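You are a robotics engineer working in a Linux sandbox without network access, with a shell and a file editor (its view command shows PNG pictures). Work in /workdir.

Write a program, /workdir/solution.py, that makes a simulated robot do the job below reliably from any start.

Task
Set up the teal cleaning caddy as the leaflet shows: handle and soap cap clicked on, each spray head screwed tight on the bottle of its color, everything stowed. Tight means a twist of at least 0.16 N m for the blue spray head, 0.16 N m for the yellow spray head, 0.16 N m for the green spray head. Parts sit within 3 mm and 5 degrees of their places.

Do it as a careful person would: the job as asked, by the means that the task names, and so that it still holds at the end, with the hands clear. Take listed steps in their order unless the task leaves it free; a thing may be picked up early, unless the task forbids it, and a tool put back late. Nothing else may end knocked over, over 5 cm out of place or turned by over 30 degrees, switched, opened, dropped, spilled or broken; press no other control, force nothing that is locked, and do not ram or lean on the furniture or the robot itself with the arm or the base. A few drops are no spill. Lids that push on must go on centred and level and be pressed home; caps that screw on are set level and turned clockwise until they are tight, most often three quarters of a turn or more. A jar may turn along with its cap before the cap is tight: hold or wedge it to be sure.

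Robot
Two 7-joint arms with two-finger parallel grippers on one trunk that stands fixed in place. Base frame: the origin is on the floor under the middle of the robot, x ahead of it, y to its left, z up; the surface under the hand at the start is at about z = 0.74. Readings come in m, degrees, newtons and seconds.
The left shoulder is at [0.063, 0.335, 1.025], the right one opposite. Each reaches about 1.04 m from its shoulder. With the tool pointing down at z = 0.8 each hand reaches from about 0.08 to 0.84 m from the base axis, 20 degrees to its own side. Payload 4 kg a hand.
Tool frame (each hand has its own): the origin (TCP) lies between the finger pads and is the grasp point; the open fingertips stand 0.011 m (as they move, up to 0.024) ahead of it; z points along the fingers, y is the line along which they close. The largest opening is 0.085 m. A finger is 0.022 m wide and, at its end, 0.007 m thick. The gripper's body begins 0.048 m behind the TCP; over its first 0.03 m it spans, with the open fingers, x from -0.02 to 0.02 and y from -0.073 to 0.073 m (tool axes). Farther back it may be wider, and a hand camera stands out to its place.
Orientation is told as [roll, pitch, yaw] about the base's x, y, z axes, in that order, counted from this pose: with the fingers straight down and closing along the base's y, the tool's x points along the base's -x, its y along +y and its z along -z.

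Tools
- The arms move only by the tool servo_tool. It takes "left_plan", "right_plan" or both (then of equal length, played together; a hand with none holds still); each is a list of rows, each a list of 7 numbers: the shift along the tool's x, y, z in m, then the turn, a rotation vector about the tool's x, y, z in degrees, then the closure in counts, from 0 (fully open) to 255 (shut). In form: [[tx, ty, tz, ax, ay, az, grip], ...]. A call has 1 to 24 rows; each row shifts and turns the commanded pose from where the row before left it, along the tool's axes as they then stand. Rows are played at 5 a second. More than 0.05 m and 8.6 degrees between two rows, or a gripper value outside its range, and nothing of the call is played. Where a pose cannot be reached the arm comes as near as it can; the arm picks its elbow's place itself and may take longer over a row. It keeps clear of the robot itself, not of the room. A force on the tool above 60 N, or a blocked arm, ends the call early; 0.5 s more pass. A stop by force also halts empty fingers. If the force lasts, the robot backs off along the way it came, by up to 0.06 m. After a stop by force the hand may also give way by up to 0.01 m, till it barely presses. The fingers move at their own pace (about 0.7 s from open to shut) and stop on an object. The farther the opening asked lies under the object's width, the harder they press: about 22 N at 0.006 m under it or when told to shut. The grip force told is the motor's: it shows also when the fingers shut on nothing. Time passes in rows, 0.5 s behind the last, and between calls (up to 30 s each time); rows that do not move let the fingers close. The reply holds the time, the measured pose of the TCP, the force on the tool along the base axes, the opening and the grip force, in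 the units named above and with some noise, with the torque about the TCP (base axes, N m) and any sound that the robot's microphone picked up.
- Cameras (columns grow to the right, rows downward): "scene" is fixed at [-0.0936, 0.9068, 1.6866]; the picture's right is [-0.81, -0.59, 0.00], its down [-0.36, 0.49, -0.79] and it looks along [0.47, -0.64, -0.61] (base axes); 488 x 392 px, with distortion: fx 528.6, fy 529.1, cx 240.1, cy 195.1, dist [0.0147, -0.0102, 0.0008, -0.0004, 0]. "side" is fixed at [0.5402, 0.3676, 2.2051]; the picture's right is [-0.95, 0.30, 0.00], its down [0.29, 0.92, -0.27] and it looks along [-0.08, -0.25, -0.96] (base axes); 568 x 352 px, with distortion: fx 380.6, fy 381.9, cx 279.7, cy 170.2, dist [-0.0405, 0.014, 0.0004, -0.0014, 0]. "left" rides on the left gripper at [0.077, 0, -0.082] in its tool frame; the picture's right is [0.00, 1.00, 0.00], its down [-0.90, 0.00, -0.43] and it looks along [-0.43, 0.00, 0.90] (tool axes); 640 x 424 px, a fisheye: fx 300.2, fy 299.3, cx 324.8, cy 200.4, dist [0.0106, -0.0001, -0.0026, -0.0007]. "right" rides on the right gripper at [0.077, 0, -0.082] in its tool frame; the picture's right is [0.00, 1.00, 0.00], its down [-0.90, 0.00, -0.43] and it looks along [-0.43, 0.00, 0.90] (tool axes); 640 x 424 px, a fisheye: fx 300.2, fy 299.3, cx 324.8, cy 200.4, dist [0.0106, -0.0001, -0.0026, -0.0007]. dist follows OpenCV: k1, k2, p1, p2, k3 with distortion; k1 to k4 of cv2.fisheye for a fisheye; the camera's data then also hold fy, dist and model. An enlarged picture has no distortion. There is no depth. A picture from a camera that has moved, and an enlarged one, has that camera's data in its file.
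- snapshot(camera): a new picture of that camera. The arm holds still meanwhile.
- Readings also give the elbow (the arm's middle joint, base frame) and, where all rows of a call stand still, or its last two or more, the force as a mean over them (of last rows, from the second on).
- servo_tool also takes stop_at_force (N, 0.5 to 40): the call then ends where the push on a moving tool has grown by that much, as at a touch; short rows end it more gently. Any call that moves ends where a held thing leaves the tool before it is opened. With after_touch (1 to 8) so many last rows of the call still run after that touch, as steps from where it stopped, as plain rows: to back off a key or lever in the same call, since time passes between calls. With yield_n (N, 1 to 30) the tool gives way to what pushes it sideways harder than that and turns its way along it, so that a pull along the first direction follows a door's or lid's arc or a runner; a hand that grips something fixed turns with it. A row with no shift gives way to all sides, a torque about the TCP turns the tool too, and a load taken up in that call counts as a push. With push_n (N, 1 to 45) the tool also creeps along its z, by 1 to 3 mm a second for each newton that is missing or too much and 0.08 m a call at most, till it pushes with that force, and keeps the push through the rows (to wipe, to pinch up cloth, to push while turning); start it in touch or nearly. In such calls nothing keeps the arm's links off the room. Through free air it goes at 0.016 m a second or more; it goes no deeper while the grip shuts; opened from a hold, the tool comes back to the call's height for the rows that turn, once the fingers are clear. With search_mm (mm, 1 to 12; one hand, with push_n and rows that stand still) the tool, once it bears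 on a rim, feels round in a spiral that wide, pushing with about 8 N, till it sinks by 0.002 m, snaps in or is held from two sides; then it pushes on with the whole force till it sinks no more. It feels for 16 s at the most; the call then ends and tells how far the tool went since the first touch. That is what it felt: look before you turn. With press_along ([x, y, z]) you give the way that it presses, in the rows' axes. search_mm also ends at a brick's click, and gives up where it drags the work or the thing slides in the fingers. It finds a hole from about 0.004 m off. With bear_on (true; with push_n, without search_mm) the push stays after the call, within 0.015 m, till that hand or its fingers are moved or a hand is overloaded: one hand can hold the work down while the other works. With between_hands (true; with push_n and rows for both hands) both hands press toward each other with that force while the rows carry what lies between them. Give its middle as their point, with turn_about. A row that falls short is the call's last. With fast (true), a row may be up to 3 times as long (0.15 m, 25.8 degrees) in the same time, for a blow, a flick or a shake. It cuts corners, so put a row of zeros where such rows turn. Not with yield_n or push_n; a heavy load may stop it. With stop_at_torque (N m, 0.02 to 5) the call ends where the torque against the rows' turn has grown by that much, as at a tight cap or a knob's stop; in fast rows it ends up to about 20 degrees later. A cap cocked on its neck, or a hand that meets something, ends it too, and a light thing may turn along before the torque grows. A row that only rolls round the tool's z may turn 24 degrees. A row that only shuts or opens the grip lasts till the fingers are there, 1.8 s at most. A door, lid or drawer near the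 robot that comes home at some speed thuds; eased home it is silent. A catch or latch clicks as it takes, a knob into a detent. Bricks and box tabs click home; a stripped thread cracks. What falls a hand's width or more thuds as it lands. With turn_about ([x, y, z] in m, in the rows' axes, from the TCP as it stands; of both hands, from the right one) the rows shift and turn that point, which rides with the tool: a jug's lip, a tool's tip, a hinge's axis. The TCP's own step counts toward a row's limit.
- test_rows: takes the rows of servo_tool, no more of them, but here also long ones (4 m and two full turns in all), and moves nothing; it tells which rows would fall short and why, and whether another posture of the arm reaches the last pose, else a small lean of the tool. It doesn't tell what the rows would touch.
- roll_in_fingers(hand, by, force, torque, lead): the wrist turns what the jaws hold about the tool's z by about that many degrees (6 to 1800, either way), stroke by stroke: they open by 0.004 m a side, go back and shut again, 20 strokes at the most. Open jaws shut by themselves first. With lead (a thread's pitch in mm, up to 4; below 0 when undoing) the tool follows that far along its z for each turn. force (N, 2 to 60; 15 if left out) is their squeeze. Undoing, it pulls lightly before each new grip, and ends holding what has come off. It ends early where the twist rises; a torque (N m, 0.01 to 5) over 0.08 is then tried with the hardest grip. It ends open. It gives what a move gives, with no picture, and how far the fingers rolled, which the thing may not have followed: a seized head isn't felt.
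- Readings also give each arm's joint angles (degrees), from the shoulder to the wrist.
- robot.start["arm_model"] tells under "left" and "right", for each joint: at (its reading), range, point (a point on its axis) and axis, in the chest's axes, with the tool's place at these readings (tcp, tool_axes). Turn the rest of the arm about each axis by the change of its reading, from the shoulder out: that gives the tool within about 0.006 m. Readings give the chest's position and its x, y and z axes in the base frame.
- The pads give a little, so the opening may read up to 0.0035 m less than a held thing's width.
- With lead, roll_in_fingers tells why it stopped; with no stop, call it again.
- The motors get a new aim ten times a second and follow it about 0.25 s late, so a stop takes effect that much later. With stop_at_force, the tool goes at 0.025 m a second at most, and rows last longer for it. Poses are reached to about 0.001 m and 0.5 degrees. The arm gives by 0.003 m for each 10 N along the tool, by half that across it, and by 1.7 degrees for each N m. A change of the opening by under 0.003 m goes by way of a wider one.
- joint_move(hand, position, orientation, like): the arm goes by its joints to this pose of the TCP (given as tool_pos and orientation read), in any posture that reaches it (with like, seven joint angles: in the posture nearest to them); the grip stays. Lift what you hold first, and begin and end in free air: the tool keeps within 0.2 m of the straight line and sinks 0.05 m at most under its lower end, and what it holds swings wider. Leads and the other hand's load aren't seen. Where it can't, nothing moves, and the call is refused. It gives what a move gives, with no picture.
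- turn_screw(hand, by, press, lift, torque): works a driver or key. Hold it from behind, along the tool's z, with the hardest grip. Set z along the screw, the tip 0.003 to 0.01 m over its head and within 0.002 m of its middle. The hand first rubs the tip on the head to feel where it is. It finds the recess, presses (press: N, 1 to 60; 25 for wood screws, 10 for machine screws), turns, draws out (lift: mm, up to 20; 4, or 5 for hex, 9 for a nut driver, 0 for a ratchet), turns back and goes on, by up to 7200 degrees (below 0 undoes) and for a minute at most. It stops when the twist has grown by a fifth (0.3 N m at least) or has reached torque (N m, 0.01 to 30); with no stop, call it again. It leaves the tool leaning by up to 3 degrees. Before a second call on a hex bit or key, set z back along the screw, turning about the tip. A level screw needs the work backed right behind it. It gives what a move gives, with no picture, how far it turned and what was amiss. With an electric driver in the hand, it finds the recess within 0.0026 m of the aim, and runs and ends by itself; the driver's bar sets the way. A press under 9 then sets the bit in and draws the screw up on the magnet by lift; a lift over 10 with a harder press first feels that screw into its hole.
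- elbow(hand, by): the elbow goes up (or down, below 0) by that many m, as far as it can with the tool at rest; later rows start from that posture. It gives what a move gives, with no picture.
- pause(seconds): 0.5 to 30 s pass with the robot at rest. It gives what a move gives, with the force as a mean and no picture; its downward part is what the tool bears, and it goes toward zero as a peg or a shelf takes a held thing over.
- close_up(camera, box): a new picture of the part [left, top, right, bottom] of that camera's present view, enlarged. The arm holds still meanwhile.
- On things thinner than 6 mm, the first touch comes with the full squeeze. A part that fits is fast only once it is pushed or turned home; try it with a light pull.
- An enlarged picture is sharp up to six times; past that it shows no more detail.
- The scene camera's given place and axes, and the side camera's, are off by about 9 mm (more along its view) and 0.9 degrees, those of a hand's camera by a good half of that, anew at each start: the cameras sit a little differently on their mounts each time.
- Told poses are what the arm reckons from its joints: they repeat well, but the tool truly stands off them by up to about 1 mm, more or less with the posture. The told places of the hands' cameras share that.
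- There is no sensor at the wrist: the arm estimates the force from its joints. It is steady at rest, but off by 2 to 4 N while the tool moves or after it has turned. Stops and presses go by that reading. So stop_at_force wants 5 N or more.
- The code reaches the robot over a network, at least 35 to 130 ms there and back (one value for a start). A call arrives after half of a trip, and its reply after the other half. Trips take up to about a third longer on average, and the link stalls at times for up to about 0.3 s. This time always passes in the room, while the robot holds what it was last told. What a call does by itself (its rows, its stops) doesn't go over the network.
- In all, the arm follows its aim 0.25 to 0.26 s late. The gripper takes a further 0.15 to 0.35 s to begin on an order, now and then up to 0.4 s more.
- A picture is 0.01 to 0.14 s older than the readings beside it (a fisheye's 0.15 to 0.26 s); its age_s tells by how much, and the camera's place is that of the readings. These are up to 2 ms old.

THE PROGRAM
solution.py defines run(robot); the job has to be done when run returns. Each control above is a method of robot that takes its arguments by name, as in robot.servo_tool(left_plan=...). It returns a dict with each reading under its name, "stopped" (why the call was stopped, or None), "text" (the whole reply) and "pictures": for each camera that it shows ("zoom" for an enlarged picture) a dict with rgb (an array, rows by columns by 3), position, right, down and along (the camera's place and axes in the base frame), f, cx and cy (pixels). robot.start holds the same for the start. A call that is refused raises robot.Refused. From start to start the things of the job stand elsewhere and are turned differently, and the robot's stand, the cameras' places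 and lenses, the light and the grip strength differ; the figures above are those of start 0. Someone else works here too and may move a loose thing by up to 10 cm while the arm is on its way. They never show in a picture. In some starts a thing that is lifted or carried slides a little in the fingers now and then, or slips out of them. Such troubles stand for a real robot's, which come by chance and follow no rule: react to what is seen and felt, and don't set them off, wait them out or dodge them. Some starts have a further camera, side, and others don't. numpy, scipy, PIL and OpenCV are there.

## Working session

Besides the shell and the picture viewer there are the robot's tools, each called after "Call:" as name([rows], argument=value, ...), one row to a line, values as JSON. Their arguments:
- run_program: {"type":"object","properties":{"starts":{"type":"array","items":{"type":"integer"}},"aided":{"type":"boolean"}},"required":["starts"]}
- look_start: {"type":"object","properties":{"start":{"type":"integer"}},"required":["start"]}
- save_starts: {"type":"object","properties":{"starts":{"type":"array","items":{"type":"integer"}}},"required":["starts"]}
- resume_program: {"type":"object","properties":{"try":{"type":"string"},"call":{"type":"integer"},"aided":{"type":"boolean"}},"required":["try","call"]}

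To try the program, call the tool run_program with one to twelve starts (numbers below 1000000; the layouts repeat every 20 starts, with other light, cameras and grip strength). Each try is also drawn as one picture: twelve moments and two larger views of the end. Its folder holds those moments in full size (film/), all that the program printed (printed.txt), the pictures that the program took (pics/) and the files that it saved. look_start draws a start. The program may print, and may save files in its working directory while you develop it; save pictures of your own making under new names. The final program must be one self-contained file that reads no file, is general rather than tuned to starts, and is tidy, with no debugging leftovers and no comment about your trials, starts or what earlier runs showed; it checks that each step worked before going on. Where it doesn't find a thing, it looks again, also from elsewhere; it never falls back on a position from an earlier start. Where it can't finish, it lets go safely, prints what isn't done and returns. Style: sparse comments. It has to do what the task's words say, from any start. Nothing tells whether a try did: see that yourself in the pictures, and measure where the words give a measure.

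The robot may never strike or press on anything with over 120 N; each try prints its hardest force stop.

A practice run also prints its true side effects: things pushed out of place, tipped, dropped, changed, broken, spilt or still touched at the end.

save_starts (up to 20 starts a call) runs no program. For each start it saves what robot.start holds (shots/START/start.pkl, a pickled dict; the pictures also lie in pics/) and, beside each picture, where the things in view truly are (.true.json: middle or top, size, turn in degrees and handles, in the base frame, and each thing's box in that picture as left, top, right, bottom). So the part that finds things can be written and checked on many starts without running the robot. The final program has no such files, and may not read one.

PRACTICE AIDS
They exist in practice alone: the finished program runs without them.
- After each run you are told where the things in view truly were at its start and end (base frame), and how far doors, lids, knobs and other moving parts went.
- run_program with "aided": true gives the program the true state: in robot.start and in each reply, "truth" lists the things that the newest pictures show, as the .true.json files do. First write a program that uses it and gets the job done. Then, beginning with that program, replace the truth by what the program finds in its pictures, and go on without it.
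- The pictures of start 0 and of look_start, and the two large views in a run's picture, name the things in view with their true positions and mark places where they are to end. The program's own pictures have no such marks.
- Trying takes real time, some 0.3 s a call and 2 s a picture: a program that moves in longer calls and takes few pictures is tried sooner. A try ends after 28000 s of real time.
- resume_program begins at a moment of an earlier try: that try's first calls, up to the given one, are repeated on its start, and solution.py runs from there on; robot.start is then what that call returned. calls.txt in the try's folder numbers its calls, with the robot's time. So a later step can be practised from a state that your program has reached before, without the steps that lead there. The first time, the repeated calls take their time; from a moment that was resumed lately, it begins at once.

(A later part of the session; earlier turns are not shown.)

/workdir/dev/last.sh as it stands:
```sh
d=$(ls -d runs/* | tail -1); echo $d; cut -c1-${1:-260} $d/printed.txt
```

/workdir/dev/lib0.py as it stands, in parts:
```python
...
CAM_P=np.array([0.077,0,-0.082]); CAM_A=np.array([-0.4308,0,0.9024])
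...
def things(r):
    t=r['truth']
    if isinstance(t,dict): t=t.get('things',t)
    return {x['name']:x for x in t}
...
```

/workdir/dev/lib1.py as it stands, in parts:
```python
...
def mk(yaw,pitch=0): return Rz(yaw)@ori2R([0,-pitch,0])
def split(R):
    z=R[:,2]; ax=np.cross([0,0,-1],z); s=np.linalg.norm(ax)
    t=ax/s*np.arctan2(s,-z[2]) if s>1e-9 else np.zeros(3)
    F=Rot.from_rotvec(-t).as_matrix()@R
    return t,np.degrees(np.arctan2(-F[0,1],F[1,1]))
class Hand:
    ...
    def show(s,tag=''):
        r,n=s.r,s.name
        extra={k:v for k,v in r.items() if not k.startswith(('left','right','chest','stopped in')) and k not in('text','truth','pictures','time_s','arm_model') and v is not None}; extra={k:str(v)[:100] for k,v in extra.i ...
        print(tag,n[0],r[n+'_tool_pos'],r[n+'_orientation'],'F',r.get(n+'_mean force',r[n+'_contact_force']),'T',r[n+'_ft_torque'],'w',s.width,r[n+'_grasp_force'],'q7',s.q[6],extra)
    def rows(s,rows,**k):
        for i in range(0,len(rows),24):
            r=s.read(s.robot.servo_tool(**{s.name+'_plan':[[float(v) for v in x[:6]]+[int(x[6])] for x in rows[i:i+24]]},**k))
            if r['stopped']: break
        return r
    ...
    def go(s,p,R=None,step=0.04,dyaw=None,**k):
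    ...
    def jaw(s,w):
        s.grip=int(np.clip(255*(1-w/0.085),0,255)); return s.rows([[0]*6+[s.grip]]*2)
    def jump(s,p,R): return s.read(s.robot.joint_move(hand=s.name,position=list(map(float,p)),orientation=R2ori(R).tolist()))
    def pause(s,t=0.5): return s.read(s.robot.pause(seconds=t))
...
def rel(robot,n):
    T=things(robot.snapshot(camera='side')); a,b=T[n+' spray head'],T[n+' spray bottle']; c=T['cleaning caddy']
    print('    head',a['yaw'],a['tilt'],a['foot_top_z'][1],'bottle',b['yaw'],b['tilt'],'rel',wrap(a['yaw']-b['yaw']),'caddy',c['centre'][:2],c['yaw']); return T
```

View /workdir/dev/t.png

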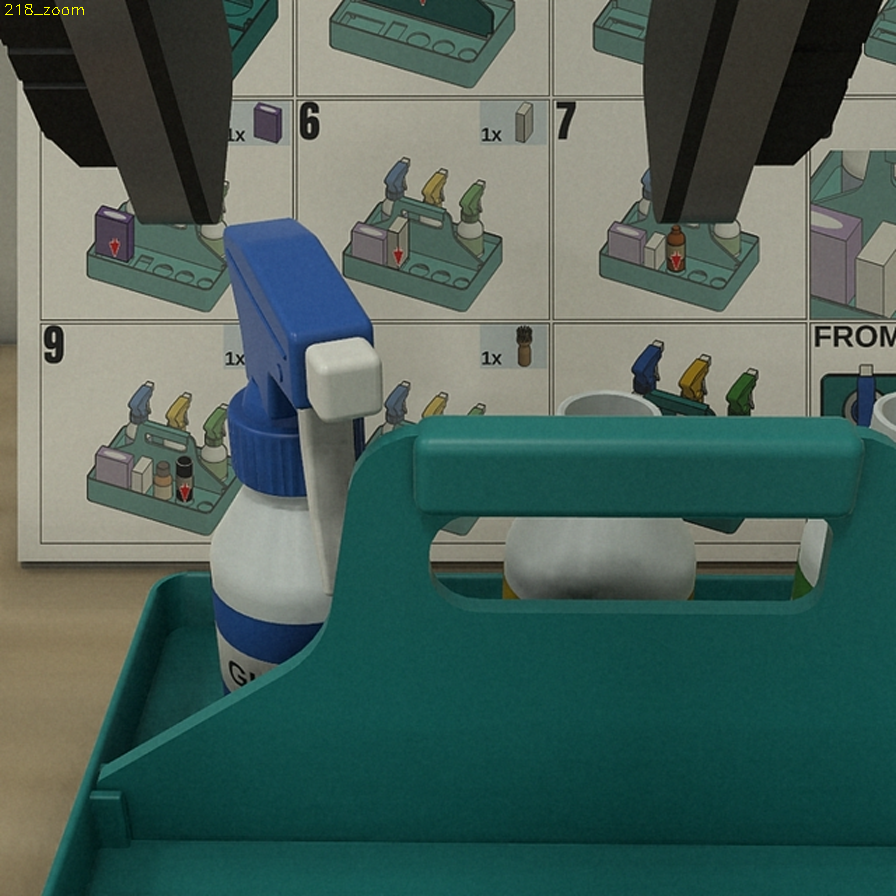

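```bash
cd /workdir
cat > dev/e1.py <<'EOF'
def run(robot):
    L,Rr=Hand(robot,'left'),Hand(robot,'right')
    h=L; n='blue'
    h.rows([[0,0,0,0,0,6,255]]*8,push_n=20)
    p=h.p.copy(); y=split(h.R)[1]
    h.jaw(0.04); h.rows([[0,0,-0.045,0,0,0,h.grip]]+[[0]*6+[h.grip]]*3); h.show('up')
    h.go(p+[0,0,0.05],mk(y),dyaw=0); h.go(p+[0,0,0.05],mk(y+180),dyaw=180)
    for t in (0.05,0.1,0.15):
        h.rows([[0,0,0,0,0,2,h.grip]]*10,stop_at_torque=t); h.show('air %.2f'%t)
    h.go(p+[0,0,0.05],mk(y+180)); h.go(p,mk(y+180)); h.jaw(0); h.show('regrip')
    rel(robot,n)
    for f in (20,32,44):
        h.rows([[0]*6+[255]]*8,push_n=f); h.show('push')
        for t in (0.1,0.16,0.24,0.35):
            h.rows([[0,0,0,0,0,2,255]]*6,push_n=f,stop_at_torque=t); h.show('turn %d %.2f'%(f,t))
            if not h.r['stopped']: break
        rel(robot,n)
EOF
cat dev/lib0.py dev/lib1.py dev/e1.py > solution.py
```

```text
(no output)
```

Call:
resume_program(try="011_start2", call=167, aided=true)

```text
start 2: the program ran to its end; ended at 309 s after 29 calls; force stops 0; side effects: kit blue head is still touched; picture: runs/013_start2/film.png
truly, at the start (base frame, m): cleaning caddy middle [0.511, -0.035, 0.77], turned -90.0 degrees; blue spray bottle middle [0.33, 0.271, 0.808], turned 7.0 degrees; yellow spray bottle middle [0.767, 0.262, 0.808], turned 96.0 degrees; green spray bottle middle [0.464, 0.182, 0.808], turned -6.0 degrees; dryer sheet box middle [0.552, -0.235, 0.79], turned -82.0 degrees; eraser pad middle [0.389, -0.074, 0.787], turned -171.0 degrees; soap bottle middle [0.352, 0.077, 0.791], turned -145.0 degrees; trash bag roll middle [0.648, -0.482, 0.787], turned -64.0 degrees; scrub brush middle [0.642, -0.159, 0.789], turned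 141.0 degrees; caddy handle middle [0.648, -0.384, 0.826], turned 18.0 degrees; blue spray head middle [0.415, 0.299, 0.84], turned -90.0 degrees; yellow spray head middle [0.5, 0.299, 0.84], turned -90.0 degrees; green spray head middle [0.585, 0.3, 0.84], turned -90.0 degrees; soap cap middle [0.347, -0.164, 0.75], turned 115.0 degrees; drying stand middle [0.5, 0.286, 0.8], turned -90.0 degrees
truly, at the end (base frame, m): cleaning caddy middle [0.52, -0.038, 0.77], turned -92.0 degrees; blue spray bottle middle [0.572, 0.041, 0.812], turned 174.0 degrees; yellow spray bottle middle [0.567, -0.04, 0.812], turned 95.0 degrees; green spray bottle middle [0.566, -0.121, 0.812], turned -7.0 degrees; dryer sheet box middle [0.552, -0.235, 0.79], turned -82.0 degrees; eraser pad middle [0.389, -0.074, 0.787], turned -171.0 degrees; soap bottle middle [0.352, 0.077, 0.791], turned -145.0 degrees; trash bag roll middle [0.648, -0.482, 0.787], turned -64.0 degrees; scrub brush middle [0.642, -0.159, 0.789], turned 141.0 degrees; caddy handle middle [0.52, -0.038, 0.824], turned 88.0 degrees; blue spray head middle [0.57, 0.052, 0.846], turned -78.0 degrees; yellow spray head middle [0.5, 0.299, 0.84], turned -90.0 degrees; green spray head middle [0.585, 0.3, 0.84], turned -90.0 degrees; soap cap middle [0.347, -0.164, 0.75], turned 115.0 degrees; leaflet middle [0.785, -0.035, 0.873], turned -90.0 degrees; drying stand middle [0.5, 0.286, 0.8], turned -90.0 degrees
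n 20 0.10 l [0.5644, 0.0428, 0.9144] [0.1, -0.2, 153.1] F [0.7, 0.6, 0.9] T [0.11, 0.06, 0.03] w 0.0195 40.8 q7 -14.6 {'stopped': 'stopped in row 2 (left hand): the torque grew by the amount asked; the commanded pose is now the mea'}
turn 20 0.16 l [0.5652, 0.0428, 0.9142] [-0.2, -0.4, 141.1] F [-2.0, 3.7, 20.0] T [0.25, 0.33, 0.07] w 0.0195 41.4 q7 -3.9 {}
    head -39.0 1 0.926 bottle -159.0 1 rel 120.0 caddy [0.515, -0.036] -91.0
push l [0.566, 0.0423, 0.9138] [-0.2, 0.2, 141.0] F [-5.57, 4.47, 30.25] T [0.37, 0.22, 0.0] w 0.0195 40.9 q7 -3.9 {}
turn 32 0.10 l [0.5668, 0.0424, 0.9144] [-0.3, -0.1, 140.1] F [-1.6, 1.5, 3.7] T [0.08, -0.01, -0.03] w 0.0195 40.7 q7 -3.0 {'stopped': 'stopped in row 2 (left hand): the torque grew by the amount asked; the commanded pose is now the mea'}
turn 32 0.16 l [0.567, 0.042, 0.9144] [-0.4, -0.1, 136.9] F [-0.6, 0.0, 3.8] T [0.07, 0.08, -0.12] w 0.0195 40.9 q7 -0.1 {'stopped': 'stopped in row 4 (left hand): the torque grew by the amount asked; the commanded pose is now the mea'}
turn 32 0.24 l [0.5667, 0.042, 0.9144] [-0.4, -0.2, 133.4] F [-0.2, 1.7, 0.0] T [0.03, 0.07, -0.01] w 0.0195 40.5 q7 3.2 {'stopped': 'stopped in row 4 (left hand): the torque grew by the amount asked; the commanded pose is now the mea'}
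turn 32 0.35 l [0.5671, 0.0414, 0.914] [-0.6, -0.2, 122.0] F [-7.7, 6.2, 32.9] T [0.13, 0.46, 0.2] w 0.0195 41.2 q7 13.2 {}
    head -58.0 2 0.928 bottle -171.0 2 rel 113.0 caddy [0.516, -0.037] -91.0
push l [0.5689, 0.0393, 0.9136] [-0.7, 0.7, 121.7] F [-9.43, 4.28, 42.03] T [0.05, 0.24, 0.17] w 0.0195 40.4 q7 13.5 {}
turn 44 0.10 l [0.5696, 0.0399, 0.9143] [-0.4, 0.5, 121.1] F [-1.2, 1.4, 4.2] T [0.04, 0.18, 0.01] w 0.0195 40.9 q7 14.4 {'stopped': 'stopped in row 2 (left hand): the torque grew by the amount asked; the commanded pose is now the mea'}
turn 44 0.16 l [0.5694, 0.0397, 0.9144] [-0.4, 0.3, 117.9] F [-1.2, 1.6, 3.3] T [0.0, -0.06, -0.04] w 0.0195 40.8 q7 17.3 {'stopped': 'stopped in row 3 (left hand): the torque grew by the amount asked; the commanded pose is now the mea'}
turn 44 0.24 l [0.5708, 0.0392, 0.9143] [-0.6, 0.2, 112.6] F [-0.7, 0.5, 2.8] T [0.18, 0.09, 0.11] w 0.0195 41.1 q7 22.1 {'stopped': 'stopped in row 5 (left hand): the torque grew by the amount asked; the commanded pose is now the mea'}
turn 44 0.35 l [0.5727, 0.0366, 0.9136] [-1.0, 0.6, 101.5] F [-9.9, 6.4, 45.0] T [0.04, 0.43, 0.26] w 0.02 40.8 q7 32.1 {}
    head -78.0 3 0.929 bottle 174.0 3 rel 108.0 caddy [0.52, -0.038] -92.0
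```

```bash
cd /workdir; sh dev/last.sh 200 | head -9
```

```text
runs/013_start2
up l [0.5632, 0.044, 0.9465] [-0.2, -0.1, -27.3] F [0.23, 2.63, -0.26] T [-0.29, 0.39, 0.06] w 0.0403 0.0 q7 149.8 {}
air 0.05 l [0.5643, 0.0429, 0.9655] [0.1, 0.0, 132.9] F [-1.9, 0.2, 0.1] T [-0.23, -0.19, -0.06] w 0.0403 0.0 q7 5.2 {}
air 0.10 l [0.564, 0.0434, 0.9653] [0.0, 0.0, 112.9] F [1.2, -0.6, -1.5] T [0.19, 0.17, 0.07] w 0.0403 0.1 q7 22.6 {}
air 0.15 l [0.5645, 0.0431, 0.9654] [-0.1, 0.1, 93.0] F [1.0, 0.5, 0.6] T [0.1, 0.12, -0.07] w 0.0403 0.1 q7 40.8 {}
regrip l [0.5637, 0.0425, 0.9147] [0.1, -0.2, 153.5] F [-0.58, 0.19, 0.96] T [0.12, -0.19, 0.0] w 0.0195 40.9 q7 -15.1 {}
    head -26.0 0 0.926 bottle -147.0 0 rel 121.0 caddy [0.515, -0.036] -91.0
push l [0.5644, 0.0427, 0.914] [0.1, -0.1, 153.6] F [-2.53, 1.99, 17.2] T [0.08, 0.25, 0.04] w 0.0195 41.1 q7 -15.0 {}
turn 20 0.10 l [0.5644, 0.0428, 0.9144] [0.1, -0.2, 153.1] F [0.7, 0.6, 0.9] T [0.11, 0.06, 0.03] w 0.0195 40.8 q7 -14.6 {'stopped': 'stopped in row 2 (left hand): the torque grew by the amount asked;
```

```bash
cd /workdir
cat > dev/lay.py <<'EOF'
import json,glob,numpy as np
def layout(s):
    T={}
    for f in glob.glob(f'/workdir/shots/{s}/pics/*.true.json'):
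        for t in json.load(open(f))['things']: T[t['name']]=t
    return T
EOF
python3 - <<'EOF'
import sys; sys.path.insert(0,'dev')
from lay import *
def d(p,z,side): return np.linalg.norm([p[0]-0.06,p[1]-0.33*side,z+0.3095-1.025])
for s in range(20):
    T=layout(s); c=T['cleaning caddy']; a=np.radians(c['yaw']); R=np.array([[np.cos(a),-np.sin(a)],[np.sin(a),np.cos(a)]])
    W=lambda x,y: c['centre'][:2]+R@[x,y]
    o='%2d yaw %4d | wells '%(s,c['yaw'])+' '.join('%3d/%3d'%(1000*d(W(x,.047),.915,1),1000*d(W(x,.047),.915,-1)) for x in(-.082,0,.082))
    o+=' | handle %3d/%3d pick %3d'%(1000*d(W(0,0),.975,1),1000*d(W(0,0),.975,-1),1000*d(T['caddy handle']['centre'],.95,-1))
    o+=' | small '+' '.join('%3d'%(1000*d(W(x,-.05),.87,-1)) for x in(-.09,.016,.108))
    far=[(n.split()[0][:3]+n.split()[-1][:3],int(1000*min(d(t['centre'],t['foot_top_z'][1],k) for k in(1,-1)))) for n,t in T.items() if n not in('leaflet','drying stand')]
    print(o,[f for f in far if f[1]>705])
EOF
```

```text
 0 yaw    6 | wells 485/565 543/624 607/689 | handle 594/622 pick 579 | small 487 575 655 [('grehea', 737)]
 1 yaw  -92 | wells 680/717 716/676 760/643 | handle 698/658 pick 640 | small 635 575 534 [('drybox', 718), ('trarol', 746), ('grehea', 715)]
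 2 yaw  -90 | wells 606/655 648/612 698/577 | handle 635/598 pick 635 | small 576 512 468 [('yelbot', 728)]
 3 yaw -156 | wells 668/708 622/631 583/555 | handle 608/662 pick 510 | small 726 628 545 [('blubot', 812)]
 4 yaw   -5 | wells 430/622 500/665 572/715 | handle 541/651 pick 588 | small 526 591 655 [('trarol', 708)]
 5 yaw   88 | wells 627/588 585/635 553/689 | handle 646/690 pick 652 | small 651 706 763 []
 6 yaw  -92 | wells 630/724 663/677 703/637 | handle 645/661 pick 533 | small 649 580 530 [('grehea', 730)]
 7 yaw  -84 | wells 662/830 692/789 729/754 | handle 672/767 pick 653 | small 749 689 646 [('grehea', 725)]
 8 yaw  -90 | wells 719/823 747/781 782/746 | handle 725/760 pick 607 | small 742 681 639 [('erapad', 807), ('trarol', 710), ('yelhea', 719), ('grehea', 801), ('soacap', 722)]
 9 yaw  -91 | wells 632/608 680/569 734/541 | handle 668/556 pick 514 | small 524 466 431 []
10 yaw   88 | wells 681/606 639/647 604/696 | handle 698/704 pick 603 | small 674 722 774 [('grehea', 726)]
11 yaw  -94 | wells 601/779 620/723 650/672 | handle 602/710 pick 530 | small 714 634 572 [('blubot', 782), ('drybox', 709), ('scrbru', 720)]
12 yaw  -90 | wells 566/717 598/666 638/621 | handle 583/653 pick 455 | small 647 572 516 []
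13 yaw  -12 | wells 585/693 661/744 739/800 | handle 691/730 pick 620 | small 604 678 748 [('grehea', 717)]
14 yaw  -89 | wells 600/719 634/672 677/633 | handle 619/657 pick 548 | small 644 575 526 [('soacap', 769)]
15 yaw  -84 | wells 591/710 632/668 680/634 | handle 619/651 pick 528 | small 629 567 526 []
16 yaw -155 | wells 687/776 635/699 590/622 | handle 624/728 pick 704 | small 796 697 613 [('blubot', 806), ('drybox', 716), ('erapad', 797)]
17 yaw  -87 | wells 657/631 708/599 764/578 | handle 696/582 pick 577 | small 541 494 468 []
18 yaw  -90 | wells 712/710 754/676 802/651 | handle 736/656 pick 613 | small 622 572 541 [('yelbot', 778), ('scrbru', 708)]
19 yaw -175 | wells 704/680 643/609 587/541 | handle 636/652 pick 648 | small 718 631 560 []
```

```bash
cd /workdir
cat > dev/e1.py <<'EOF'
def run(robot):
    T=things(robot.start)
    P=lambda n: np.array(T[n]['centre'])
    L,Rr=Hand(robot,'left'),Hand(robot,'right')
    def tm(tag,f):
        t=time.time(); r=f(); print(tag,'%.2f'%(time.time()-t),r.get('time_s'),list(r['pictures'])); return r
    tm('still1',lambda:L.rows([[0]*7]))
    tm('still20',lambda:L.rows([[0]*7]*20))
    tm('move',lambda:L.rows([[0,0.02,0,0,0,0,0]]*10))
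    tm('pause.5',lambda:L.pause(0.5)); tm('pause5',lambda:L.pause(5))
    tm('snap',lambda:robot.snapshot(camera='left')); tm('zoom',lambda:robot.close_up(camera='left',box=[200,100,400,300]))
    tm('zoom2',lambda:robot.close_up(camera='left',box=[200,100,400,150]))
    tm('snap',lambda:robot.snapshot(camera='scene'))
    tm('both',lambda:robot.servo_tool(left_plan=[[0]*7],right_plan=[[0]*7]))
    out=[]
    def lk(name,hand,target,dist,tilt,yaw,half):
        h=L if hand=='left' else Rr
        R=mk(yaw,tilt-25.5); p=np.array(target)-R@CAM_A*dist-R@CAM_P
        try: tm('jump',lambda:h.jump(p,R))
        except robot.Refused as e: print('ref',name,tilt,yaw); return
        h.pause(0.6); s=300*np.arctan(half/dist)
        out.append((name,hand,robot.close_up(camera=hand,box=[int(325-s),int(max(0,200-s)),int(325+s),int(200+s)])['pictures']['zoom']))
    c=P('cleaning caddy')
    L.go([0.3,0.5,1.15],mk(60))
    for tilt,yaw,d in [(25,0,0.3),(25,-90,0.36),(25,90,0.3),(22,180,0.3),(45,0,0.38)]: lk('caddy','right',c,d,tilt,yaw,0.16)
    for n,yaw in(('soap bottle',0),('trash bag roll',0),('scrub brush',-60),('eraser pad',-30),('dryer sheet box',-30)): lk(n,'right',P(n),0.27,62,yaw,0.065)
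    lk('caddy handle','right',P('caddy handle'),0.4,60,-92,0.15)
    lk('leaflet','right',[0.83,0.026,0.87],0.5,55,35,0.26)
    Rr.jump([0.3,-0.5,1.15],mk(-60))
    for tilt,yaw,d in [(25,0,0.3),(25,-90,0.36),(25,90,0.3),(22,180,0.3),(45,0,0.38)]: lk('caddy','left',c,d,tilt,yaw,0.16)
    lk('green spray bottle','left',P('green spray bottle'),0.3,55,20,0.085)
    lk('blue spray head','left',P('blue spray head')+[0,0,0.04],0.22,72,0,0.055)
    lk('stand','left',P('yellow spray head')+[0,0,-0.02],0.36,55,90,0.15)
    lk('stand','left',P('yellow spray head')+[0,0,-0.02],0.33,45,-90,0.15)
    lk('top','left',P('blue spray head')+[0,0,0.06],0.22,10,0,0.06)
    pickle.dump(out,open('views.pkl','wb'))
EOF
cat dev/lib0.py dev/lib1.py dev/e1.py > solution.py
```

```text
(no output)
```

Call:
run_program(starts=[5])

```text
start 5: the program crashed; ended at 0 s after 0 calls; force stops 0; side effects: none; picture: runs/014_start5/film.png
truly, at the start (base frame, m): cleaning caddy middle [0.579, 0.045, 0.77], turned 88.0 degrees; blue spray bottle middle [0.417, 0.074, 0.808], turned 82.0 degrees; yellow spray bottle middle [0.733, 0.337, 0.808], turned -90.0 degrees; green spray bottle middle [0.412, 0.236, 0.808], turned 161.0 degrees; dryer sheet box middle [0.68, -0.241, 0.79], turned 148.0 degrees; eraser pad middle [0.6, -0.241, 0.787], turned -145.0 degrees; soap bottle middle [0.409, -0.107, 0.791], turned -138.0 degrees; trash bag roll middle [0.43, -0.026, 0.787], turned 148.0 degrees; scrub brush middle [0.454, -0.51, 0.789], turned 126.0 degrees; caddy handle middle [0.667, -0.371, 0.826], turned -2.0 degrees; blue spray head middle [0.476, 0.378, 0.84], turned -90.0 degrees; yellow spray head middle [0.561, 0.378, 0.84], turned -90.0 degrees; green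 spray head middle [0.646, 0.378, 0.84], turned -90.0 degrees; soap cap middle [0.461, -0.28, 0.75], turned -61.0 degrees; slotted holder middle [0.667, -0.369, 0.758], turned -92.0 degrees
truly, at the end (base frame, m): cleaning caddy middle [0.579, 0.045, 0.77], turned 88.0 degrees; blue spray bottle middle [0.417, 0.074, 0.808], turned 82.0 degrees; yellow spray bottle middle [0.733, 0.337, 0.808], turned -90.0 degrees; green spray bottle middle [0.412, 0.236, 0.808], turned 161.0 degrees; dryer sheet box middle [0.68, -0.241, 0.79], turned 148.0 degrees; eraser pad middle [0.6, -0.241, 0.787], turned -145.0 degrees; soap bottle middle [0.409, -0.107, 0.791], turned -138.0 degrees; trash bag roll middle [0.43, -0.026, 0.787], turned 148.0 degrees; scrub brush middle [0.454, -0.51, 0.789], turned 126.0 degrees; caddy handle middle [0.667, -0.371, 0.826], turned -2.0 degrees; blue spray head middle [0.476, 0.378, 0.84], turned -90.0 degrees; yellow spray head middle [0.561, 0.378, 0.84], turned -90.0 degrees; green spray head middle [0.646, 0.378, 0.84], turned -90.0 degrees; soap cap middle [0.461, -0.28, 0.75], turned -61.0 degrees; slotted holder middle [0.667, -0.369, 0.758], turned -92.0 degrees
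Traceback (most recent call last):
  File "solution.py", line 82, in run
    T=things(robot.start)
  File "solution.py", line 22, in things
    t=r['truth']
      ~^^^^^^^^^
KeyError: 'truth'
```

```bash
cd /workdir && ls && ls dev runs && cat dev/lib0.py dev/lib1.py dev/e1.py
```

```text
dev
pics
runs
shots
solution.py
start0
dev:
e1.py
geo.py
geo2.pkl
last.sh
lay.py
lib0.py
lib1.py
m_right.png
m_scene.png
mont.py
rect.py
sheet.py
t.png

runs:
002_start0
003_start0
003_start1
003_start10
003_start11
003_start2
003_start3
003_start4
003_start5
003_start6
003_start7
003_start8
003_start9
004_start0
005_start2
006_start2
007_start2
008_start2
009_start2
010_start2
011_start2
012_start2
013_start2
014_start5
import numpy as np, pickle, cv2, time
from scipy.spatial.transform import Rotation as Rot
R0=np.diag([-1.,1,-1])
CAM_P=np.array([0.077,0,-0.082]); CAM_A=np.array([-0.4308,0,0.9024])
def ori2R(o): return Rot.from_euler('xyz',o,degrees=True).as_matrix()@R0
def R2ori(R): return Rot.from_matrix(R@R0.T).as_euler('xyz',degrees=True)
def proj(pic,P):
    P=np.atleast_2d(P)-pic['position']
    x,y,z=P@pic['right'],P@pic['down'],P@pic['along']
    m=pic.get('model')
    if m=='fisheye':
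        r=np.hypot(x,y)+1e-12; t=np.arctan2(r,z); k=pic['dist']
        td=t*(1+k[0]*t**2+k[1]*t**4+k[2]*t**6+k[3]*t**8)
        a,b=td*x/r,td*y/r
    else:
        a,b=x/z,y/z
        if m=='radial':
            k1,k2,p1,p2,k3=pic['dist']; r2=a*a+b*b; s=1+k1*r2+k2*r2**2+k3*r2**3
            a,b=a*s+2*p1*a*b+p2*(r2+2*a*a), b*s+p1*(r2+2*b*b)+2*p2*a*b
    return np.stack([pic['f']*a+pic['cx'],pic.get('fy',pic['f'])*b+pic['cy']],1)
def things(r):
    t=r['truth']
    if isinstance(t,dict): t=t.get('things',t)
    return {x['name']:x for x in t}
def look(robot,hand,target,dist,tilt,yaw,half,zoom=True):
    """camera looks at target from dist; tilt: degrees from straight down; half: half-size in m"""
    R=ori2R([0,-(tilt-25.5),0]); R=Rot.from_euler('z',yaw,degrees=True).as_matrix()@R
    a=R@CAM_A; p=np.array(target)-a*dist-R@CAM_P
    r=robot.joint_move(hand=hand,position=p.tolist(),orientation=R2ori(R).tolist())
    h=300*np.arctan(half/dist)
    return robot.close_up(camera=hand,box=[int(325-h),int(max(0,200-h)),int(325+h),int(200+h)])
def Rz(a): return Rot.from_euler('z',a,degrees=True).as_matrix()
def wrap(a): return (a+180)%360-180
def mk(yaw,pitch=0): return Rz(yaw)@ori2R([0,-pitch,0])
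def split(R):
    z=R[:,2]; ax=np.cross([0,0,-1],z); s=np.linalg.norm(ax)
    t=ax/s*np.arctan2(s,-z[2]) if s>1e-9 else np.zeros(3)
    F=Rot.from_rotvec(-t).as_matrix()@R
    return t,np.degrees(np.arctan2(-F[0,1],F[1,1]))
class Hand:
    def __init__(s,robot,name):
        s.robot,s.name=robot,name; s.grip=0; s.sh=np.array([0.06,0.33 if name=='left' else -0.33,1.025]); s.read(robot.start)
        if s.width<0.08: s.grip=255
    def read(s,r):
        n=s.name; s.r=r; s.p=np.array(r[n+'_tool_pos']); s.R=ori2R(r[n+'_orientation']); s.width=r[n+'_grip_width']; s.q=r[n+'_joint angles']
        return r
    def show(s,tag=''):
        r,n=s.r,s.name
        extra={k:v for k,v in r.items() if not k.startswith(('left','right','chest','stopped in')) and k not in('text','truth','pictures','time_s','arm_model') and v is not None}; extra={k:str(v)[:100] for k,v in extra.items()}
        print(tag,n[0],r[n+'_tool_pos'],r[n+'_orientation'],'F',r.get(n+'_mean force',r[n+'_contact_force']),'T',r[n+'_ft_torque'],'w',s.width,r[n+'_grasp_force'],'q7',s.q[6],extra)
    def rows(s,rows,**k):
        for i in range(0,len(rows),24):
            r=s.read(s.robot.servo_tool(**{s.name+'_plan':[[float(v) for v in x[:6]]+[int(x[6])] for x in rows[i:i+24]]},**k))
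            if r['stopped']: break
        return r
    def psi(s,p,R):
        w=p-0.31*R[:,2]-s.sh; phi=np.degrees(np.arctan2(w[1],w[0])); return phi+180+wrap(split(R)[1]-phi-180)
    def go(s,p,R=None,step=0.04,dyaw=None,**k):
        p=np.array(p,float); R=s.R if R is None else R
        t0,y0=split(s.R); t1,y1=split(R)
        dy=dyaw if dyaw is not None else wrap(y1-y0) if abs(wrap(y1-y0))<15 else s.psi(p,R)-s.psi(s.p,s.R)
        n=int(max(1,np.ceil(np.linalg.norm(p-s.p)/step),np.ceil((abs(dy)+np.degrees(np.linalg.norm(t1-t0)))/8)))
        rows=[];pp,RR=s.p,s.R
        for i in range(1,n+1):
            f=i/n; p1=s.p+(p-s.p)*f; R1=Rot.from_rotvec(t0+(t1-t0)*f).as_matrix()@Rz(y0+dy*f)@R0
            rows.append([*(RR.T@(p1-pp)),*Rot.from_matrix(RR.T@R1).as_rotvec(degrees=True),s.grip]); pp,RR=p1,R1
        if not k: rows+=[[0]*6+[s.grip]]*2
        return s.rows(rows,**k)
    def jaw(s,w):
        s.grip=int(np.clip(255*(1-w/0.085),0,255)); return s.rows([[0]*6+[s.grip]]*2)
    def jump(s,p,R): return s.read(s.robot.joint_move(hand=s.name,position=list(map(float,p)),orientation=R2ori(R).tolist()))
    def pause(s,t=0.5): return s.read(s.robot.pause(seconds=t))
def tru(robot,names,cam='side'):
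    T=things(robot.snapshot(camera=cam))
    for n in names:
        t=T.get(n); print('   ',n,t and (t['centre'],t['yaw'],t['tilt'],t['foot_top_z'],{k:v for k,v in t.items() if k not in('name','centre','yaw','tilt','foot_top_z','size','box')}))
    return T
def rel(robot,n):
    T=things(robot.snapshot(camera='side')); a,b=T[n+' spray head'],T[n+' spray bottle']; c=T['cleaning caddy']
    print('    head',a['yaw'],a['tilt'],a['foot_top_z'][1],'bottle',b['yaw'],b['tilt'],'rel',wrap(a['yaw']-b['yaw']),'caddy',c['centre'][:2],c['yaw']); return T
def run(robot):
    T=things(robot.start)
    P=lambda n: np.array(T[n]['centre'])
    L,Rr=Hand(robot,'left'),Hand(robot,'right')
    def tm(tag,f):
        t=time.time(); r=f(); print(tag,'%.2f'%(time.time()-t),r.get('time_s'),list(r['pictures'])); return r
    tm('still1',lambda:L.rows([[0]*7]))
    tm('still20',lambda:L.rows([[0]*7]*20))
    tm('move',lambda:L.rows([[0,0.02,0,0,0,0,0]]*10))
    tm('pause.5',lambda:L.pause(0.5)); tm('pause5',lambda:L.pause(5))
    tm('snap',lambda:robot.snapshot(camera='left')); tm('zoom',lambda:robot.close_up(camera='left',box=[200,100,400,300]))
    tm('zoom2',lambda:robot.close_up(camera='left',box=[200,100,400,150]))
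    tm('snap',lambda:robot.snapshot(camera='scene'))
    tm('both',lambda:robot.servo_tool(left_plan=[[0]*7],right_plan=[[0]*7]))
    out=[]
    def lk(name,hand,target,dist,tilt,yaw,half):
        h=L if hand=='left' else Rr
        R=mk(yaw,tilt-25.5); p=np.array(target)-R@CAM_A*dist-R@CAM_P
        try: tm('jump',lambda:h.jump(p,R))
        except robot.Refused as e: print('ref',name,tilt,yaw); return
        h.pause(0.6); s=300*np.arctan(half/dist)
        out.append((name,hand,robot.close_up(camera=hand,box=[int(325-s),int(max(0,200-s)),int(325+s),int(200+s)])['pictures']['zoom']))
    c=P('cleaning caddy')
    L.go([0.3,0.5,1.15],mk(60))
    for tilt,yaw,d in [(25,0,0.3),(25,-90,0.36),(25,90,0.3),(22,180,0.3),(45,0,0.38)]: lk('caddy','right',c,d,tilt,yaw,0.16)
    for n,yaw in(('soap bottle',0),('trash bag roll',0),('scrub brush',-60),('eraser pad',-30),('dryer sheet box',-30)): lk(n,'right',P(n),0.27,62,yaw,0.065)
    lk('caddy handle','right',P('caddy handle'),0.4,60,-92,0.15)
    lk('leaflet','right',[0.83,0.026,0.87],0.5,55,35,0.26)
    Rr.jump([0.3,-0.5,1.15],mk(-60))
    for tilt,yaw,d in [(25,0,0.3),(25,-90,0.36),(25,90,0.3),(22,180,0.3),(45,0,0.38)]: lk('caddy','left',c,d,tilt,yaw,0.16)
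    lk('green spray bottle','left',P('green spray bottle'),0.3,55,20,0.085)
    lk('blue spray head','left',P('blue spray head')+[0,0,0.04],0.22,72,0,0.055)
    lk('stand','left',P('yellow spray head')+[0,0,-0.02],0.36,55,90,0.15)
    lk('stand','left',P('yellow spray head')+[0,0,-0.02],0.33,45,-90,0.15)
    lk('top','left',P('blue spray head')+[0,0,0.06],0.22,10,0,0.06)
    pickle.dump(out,open('views.pkl','wb'))
```

```bash
cd /workdir && cat dev/geo.py && cat dev/sheet.py dev/mont.py dev/lay.py dev/last.sh
```

```text
import sys; sys.path.insert(0,'dev')
from lib0 import *
from scipy.optimize import least_squares
V=[v[0] for v in pickle.load(open('runs/005_start2/views.pkl','rb'))]
def fix(pic,d):
    A=np.array([pic['right'],pic['down'],pic['along']]); q=dict(pic)
    q['position']=pic['position']+d[:3]@A; A=Rot.from_rotvec(d[3:]).as_matrix()@A
    q['right'],q['down'],q['along']=A; return q
g0=dict(zd=40,bx=82.5,by=47,br=28,sl=3.3,dx=-90.5,dy=-50.5,dw=36.5,dh=16.5,ex=-30,ey=-50.5,ew=13.5,eh=26.5,sx=16.5,sy=-50,sr=19.5,rx=63.5,ry=-50,rr=18.5,ux=109,uy=-50,ur=15.5)
def model(g):
    P=[];N=[]
    def circ(x,y,r):
        a=np.linspace(0,2*np.pi,60,endpoint=False); n=np.stack([np.cos(a),np.sin(a)],1); P.append([x,y]+r*n); N.append(-n)
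    def box(x,y,w,h,sides=(0,1,2,3),m=15):
        t=np.linspace(-0.88,0.88,m)
        for k,(nx,ny) in enumerate([(0,1),(0,-1),(1,0),(-1,0)]):
            if k in sides:
                P.append(np.stack([x+w*(nx+abs(ny)*t),y+h*(ny+abs(nx)*t)],1)); N.append(np.tile([-nx,-ny],(m,1)))
    for s in(-1,0,1): circ(s*g['bx'],g['by'],g['br'])
    circ(g['sx'],g['sy'],g['sr']);circ(g['rx'],g['ry'],g['rr']);circ(g['ux'],g['uy'],g['ur'])
    box(g['dx'],g['dy'],g['dw'],g['dh']);box(g['ex'],g['ey'],g['ew'],g['eh']);box(0,0,130,g['sl'],(0,1),60)
    P=np.concatenate(P)/1000;N=np.concatenate(N)
    return np.c_[P,np.full(len(P),g['zd']/1000)],np.c_[N,np.zeros(len(P))]
keys=list(g0)
def unpack(x):
    g=dict(zip(keys,x[9:])); P,N=model(g); R=Rot.from_euler('z',x[8]).as_matrix()
    return P@R.T+[x[6],x[7],0.74],N@R.T
x=np.r_[np.zeros(6),0.511,-0.035,-np.pi/2,[g0[k] for k in keys]]
L=[cv2.GaussianBlur(np.log(v['rgb'].astype(np.float32)+12),(0,0),0.8) for v in V]
for it,k in enumerate([14,10,6,4,3,2,2]):
    P,N=unpack(x); obs=[]
    for v,l in zip(V,L):
        q=fix(v,x[:6]); u=proj(q,P); T=np.cross(N,[0,0,1]); t=proj(q,P+T*1e-3)-u; t/=np.linalg.norm(t,axis=1)[:,None]
        n=np.stack([t[:,1],-t[:,0]],1); n*=np.sign(np.sum(n*(proj(q,P+N*1e-3)-u),1))[:,None]
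        d=q['position']-P; d/=np.linalg.norm(d,axis=1)[:,None]
        ok=(np.sum(d*N,1)<0.03)&(u>8).all(1)&(u<632).all(1)
        s=np.arange(-k-1,k+1.01,0.5); g=(u[:,None]+n[:,None]*s[None,:,None]).astype(np.float32)
        pr=cv2.remap(l,g[...,0],g[...,1],cv2.INTER_CUBIC).mean(2); pr=np.exp(pr); dv=-(pr[:,2:]-pr[:,:-2]); j=dv[:,1:-1].argmax(1)+1; r=np.arange(len(j))
        a,b,c=dv[r,j-1],dv[r,j],dv[r,j+1]; off=s[j+1]+0.5*np.clip(0.5*(a-c)/(a-2*b+c-1e-9),-1,1)
        ok&=b>2
        obs.append((ok,(u+n*off[:,None])[ok],n[ok]))
    def res(y):
        z=y if it>1 else np.r_[y[:10],x[10:]]
        P,N=unpack(z)
        return np.concatenate([np.sum((proj(fix(v,z[:6]),P[ok])-u)*n,1) for v,(ok,u,n) in zip(V,obs)]+[z[:3]/0.02,z[3:6]/0.03,(y[10:]-x[10:])*1e-3])
    o=least_squares(res,x,loss='cauchy',f_scale=max(0.4,k/5),x_scale=np.r_[[1e-3]*9,[1]*len(keys)]); x=o.x
    print(k,len(o.fun),np.median(abs(o.fun)).round(2),(x[:3]*1000).round(1),np.degrees(x[3:6]).round(2),x[6:8].round(4),np.degrees(x[8]).round(2))
print({k:round(float(v),2) for k,v in zip(keys,x[9:])})
i=0
for ok,u,n in obs:
    r=o.fun[i:i+len(u)]; i+=len(u); m=abs(r)<1.5; print(len(u),np.median(abs(r)).round(2),np.linalg.lstsq(n[m],r[m])[0].round(2))
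pickle.dump(x,open('dev/geo2.pkl','wb'))
import cv2,glob,sys
sys.path.insert(0,'dev')
from mont import mont
# usage: sheet.py dir pattern from to cols scale flip
d,pat=sys.argv[1],sys.argv[2]; a,b,cols=map(int,sys.argv[3:6]); sc=float(sys.argv[6]); flip=len(sys.argv)>7
fs=sorted(glob.glob(f'{d}/{pat}'))[a:b or None]
ims=[]
for f in fs:
    i=cv2.imread(f)
    if flip: i=i[::-1,::-1].copy()
    i=cv2.resize(i,None,fx=sc,fy=sc,interpolation=cv2.INTER_AREA if sc<1 else cv2.INTER_CUBIC)
    cv2.putText(i,f.split('/')[-1][:-4],(3,14),0,0.5,(0,255,255),1); ims.append(i)
cv2.imwrite('dev/t.png',mont(ims,cols))
import pickle, numpy as np, cv2, json, glob
def mont(ims, cols):
    h=max(i.shape[0] for i in ims); w=max(i.shape[1] for i in ims)
    rows=(len(ims)+cols-1)//cols
    M=np.zeros((rows*h,cols*w,3),np.uint8)
    for k,i in enumerate(ims):
        M[k//cols*h:k//cols*h+i.shape[0],k%cols*w:k%cols*w+i.shape[1]]=i
    return M
if __name__=='__main__':
    for cam in ['scene','right']:
        ims=[]
        for s in range(20):
            st=pickle.load(open(f'shots/{s}/start.pkl','rb'))
            im=st['pictures'][cam]['rgb'][:,:,::-1].copy()
            cv2.putText(im,str(s),(5,25),0,0.9,(0,255,255),2)
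            ims.append(im)
        cv2.imwrite(f'dev/m_{cam}.png',mont(ims,4))
import json,glob,numpy as np
def layout(s):
    T={}
    for f in glob.glob(f'/workdir/shots/{s}/pics/*.true.json'):
        for t in json.load(open(f))['things']: T[t['name']]=t
    return T
d=$(ls -d runs/* | tail -1); echo $d; cut -c1-${1:-260} $d/printed.txt
```

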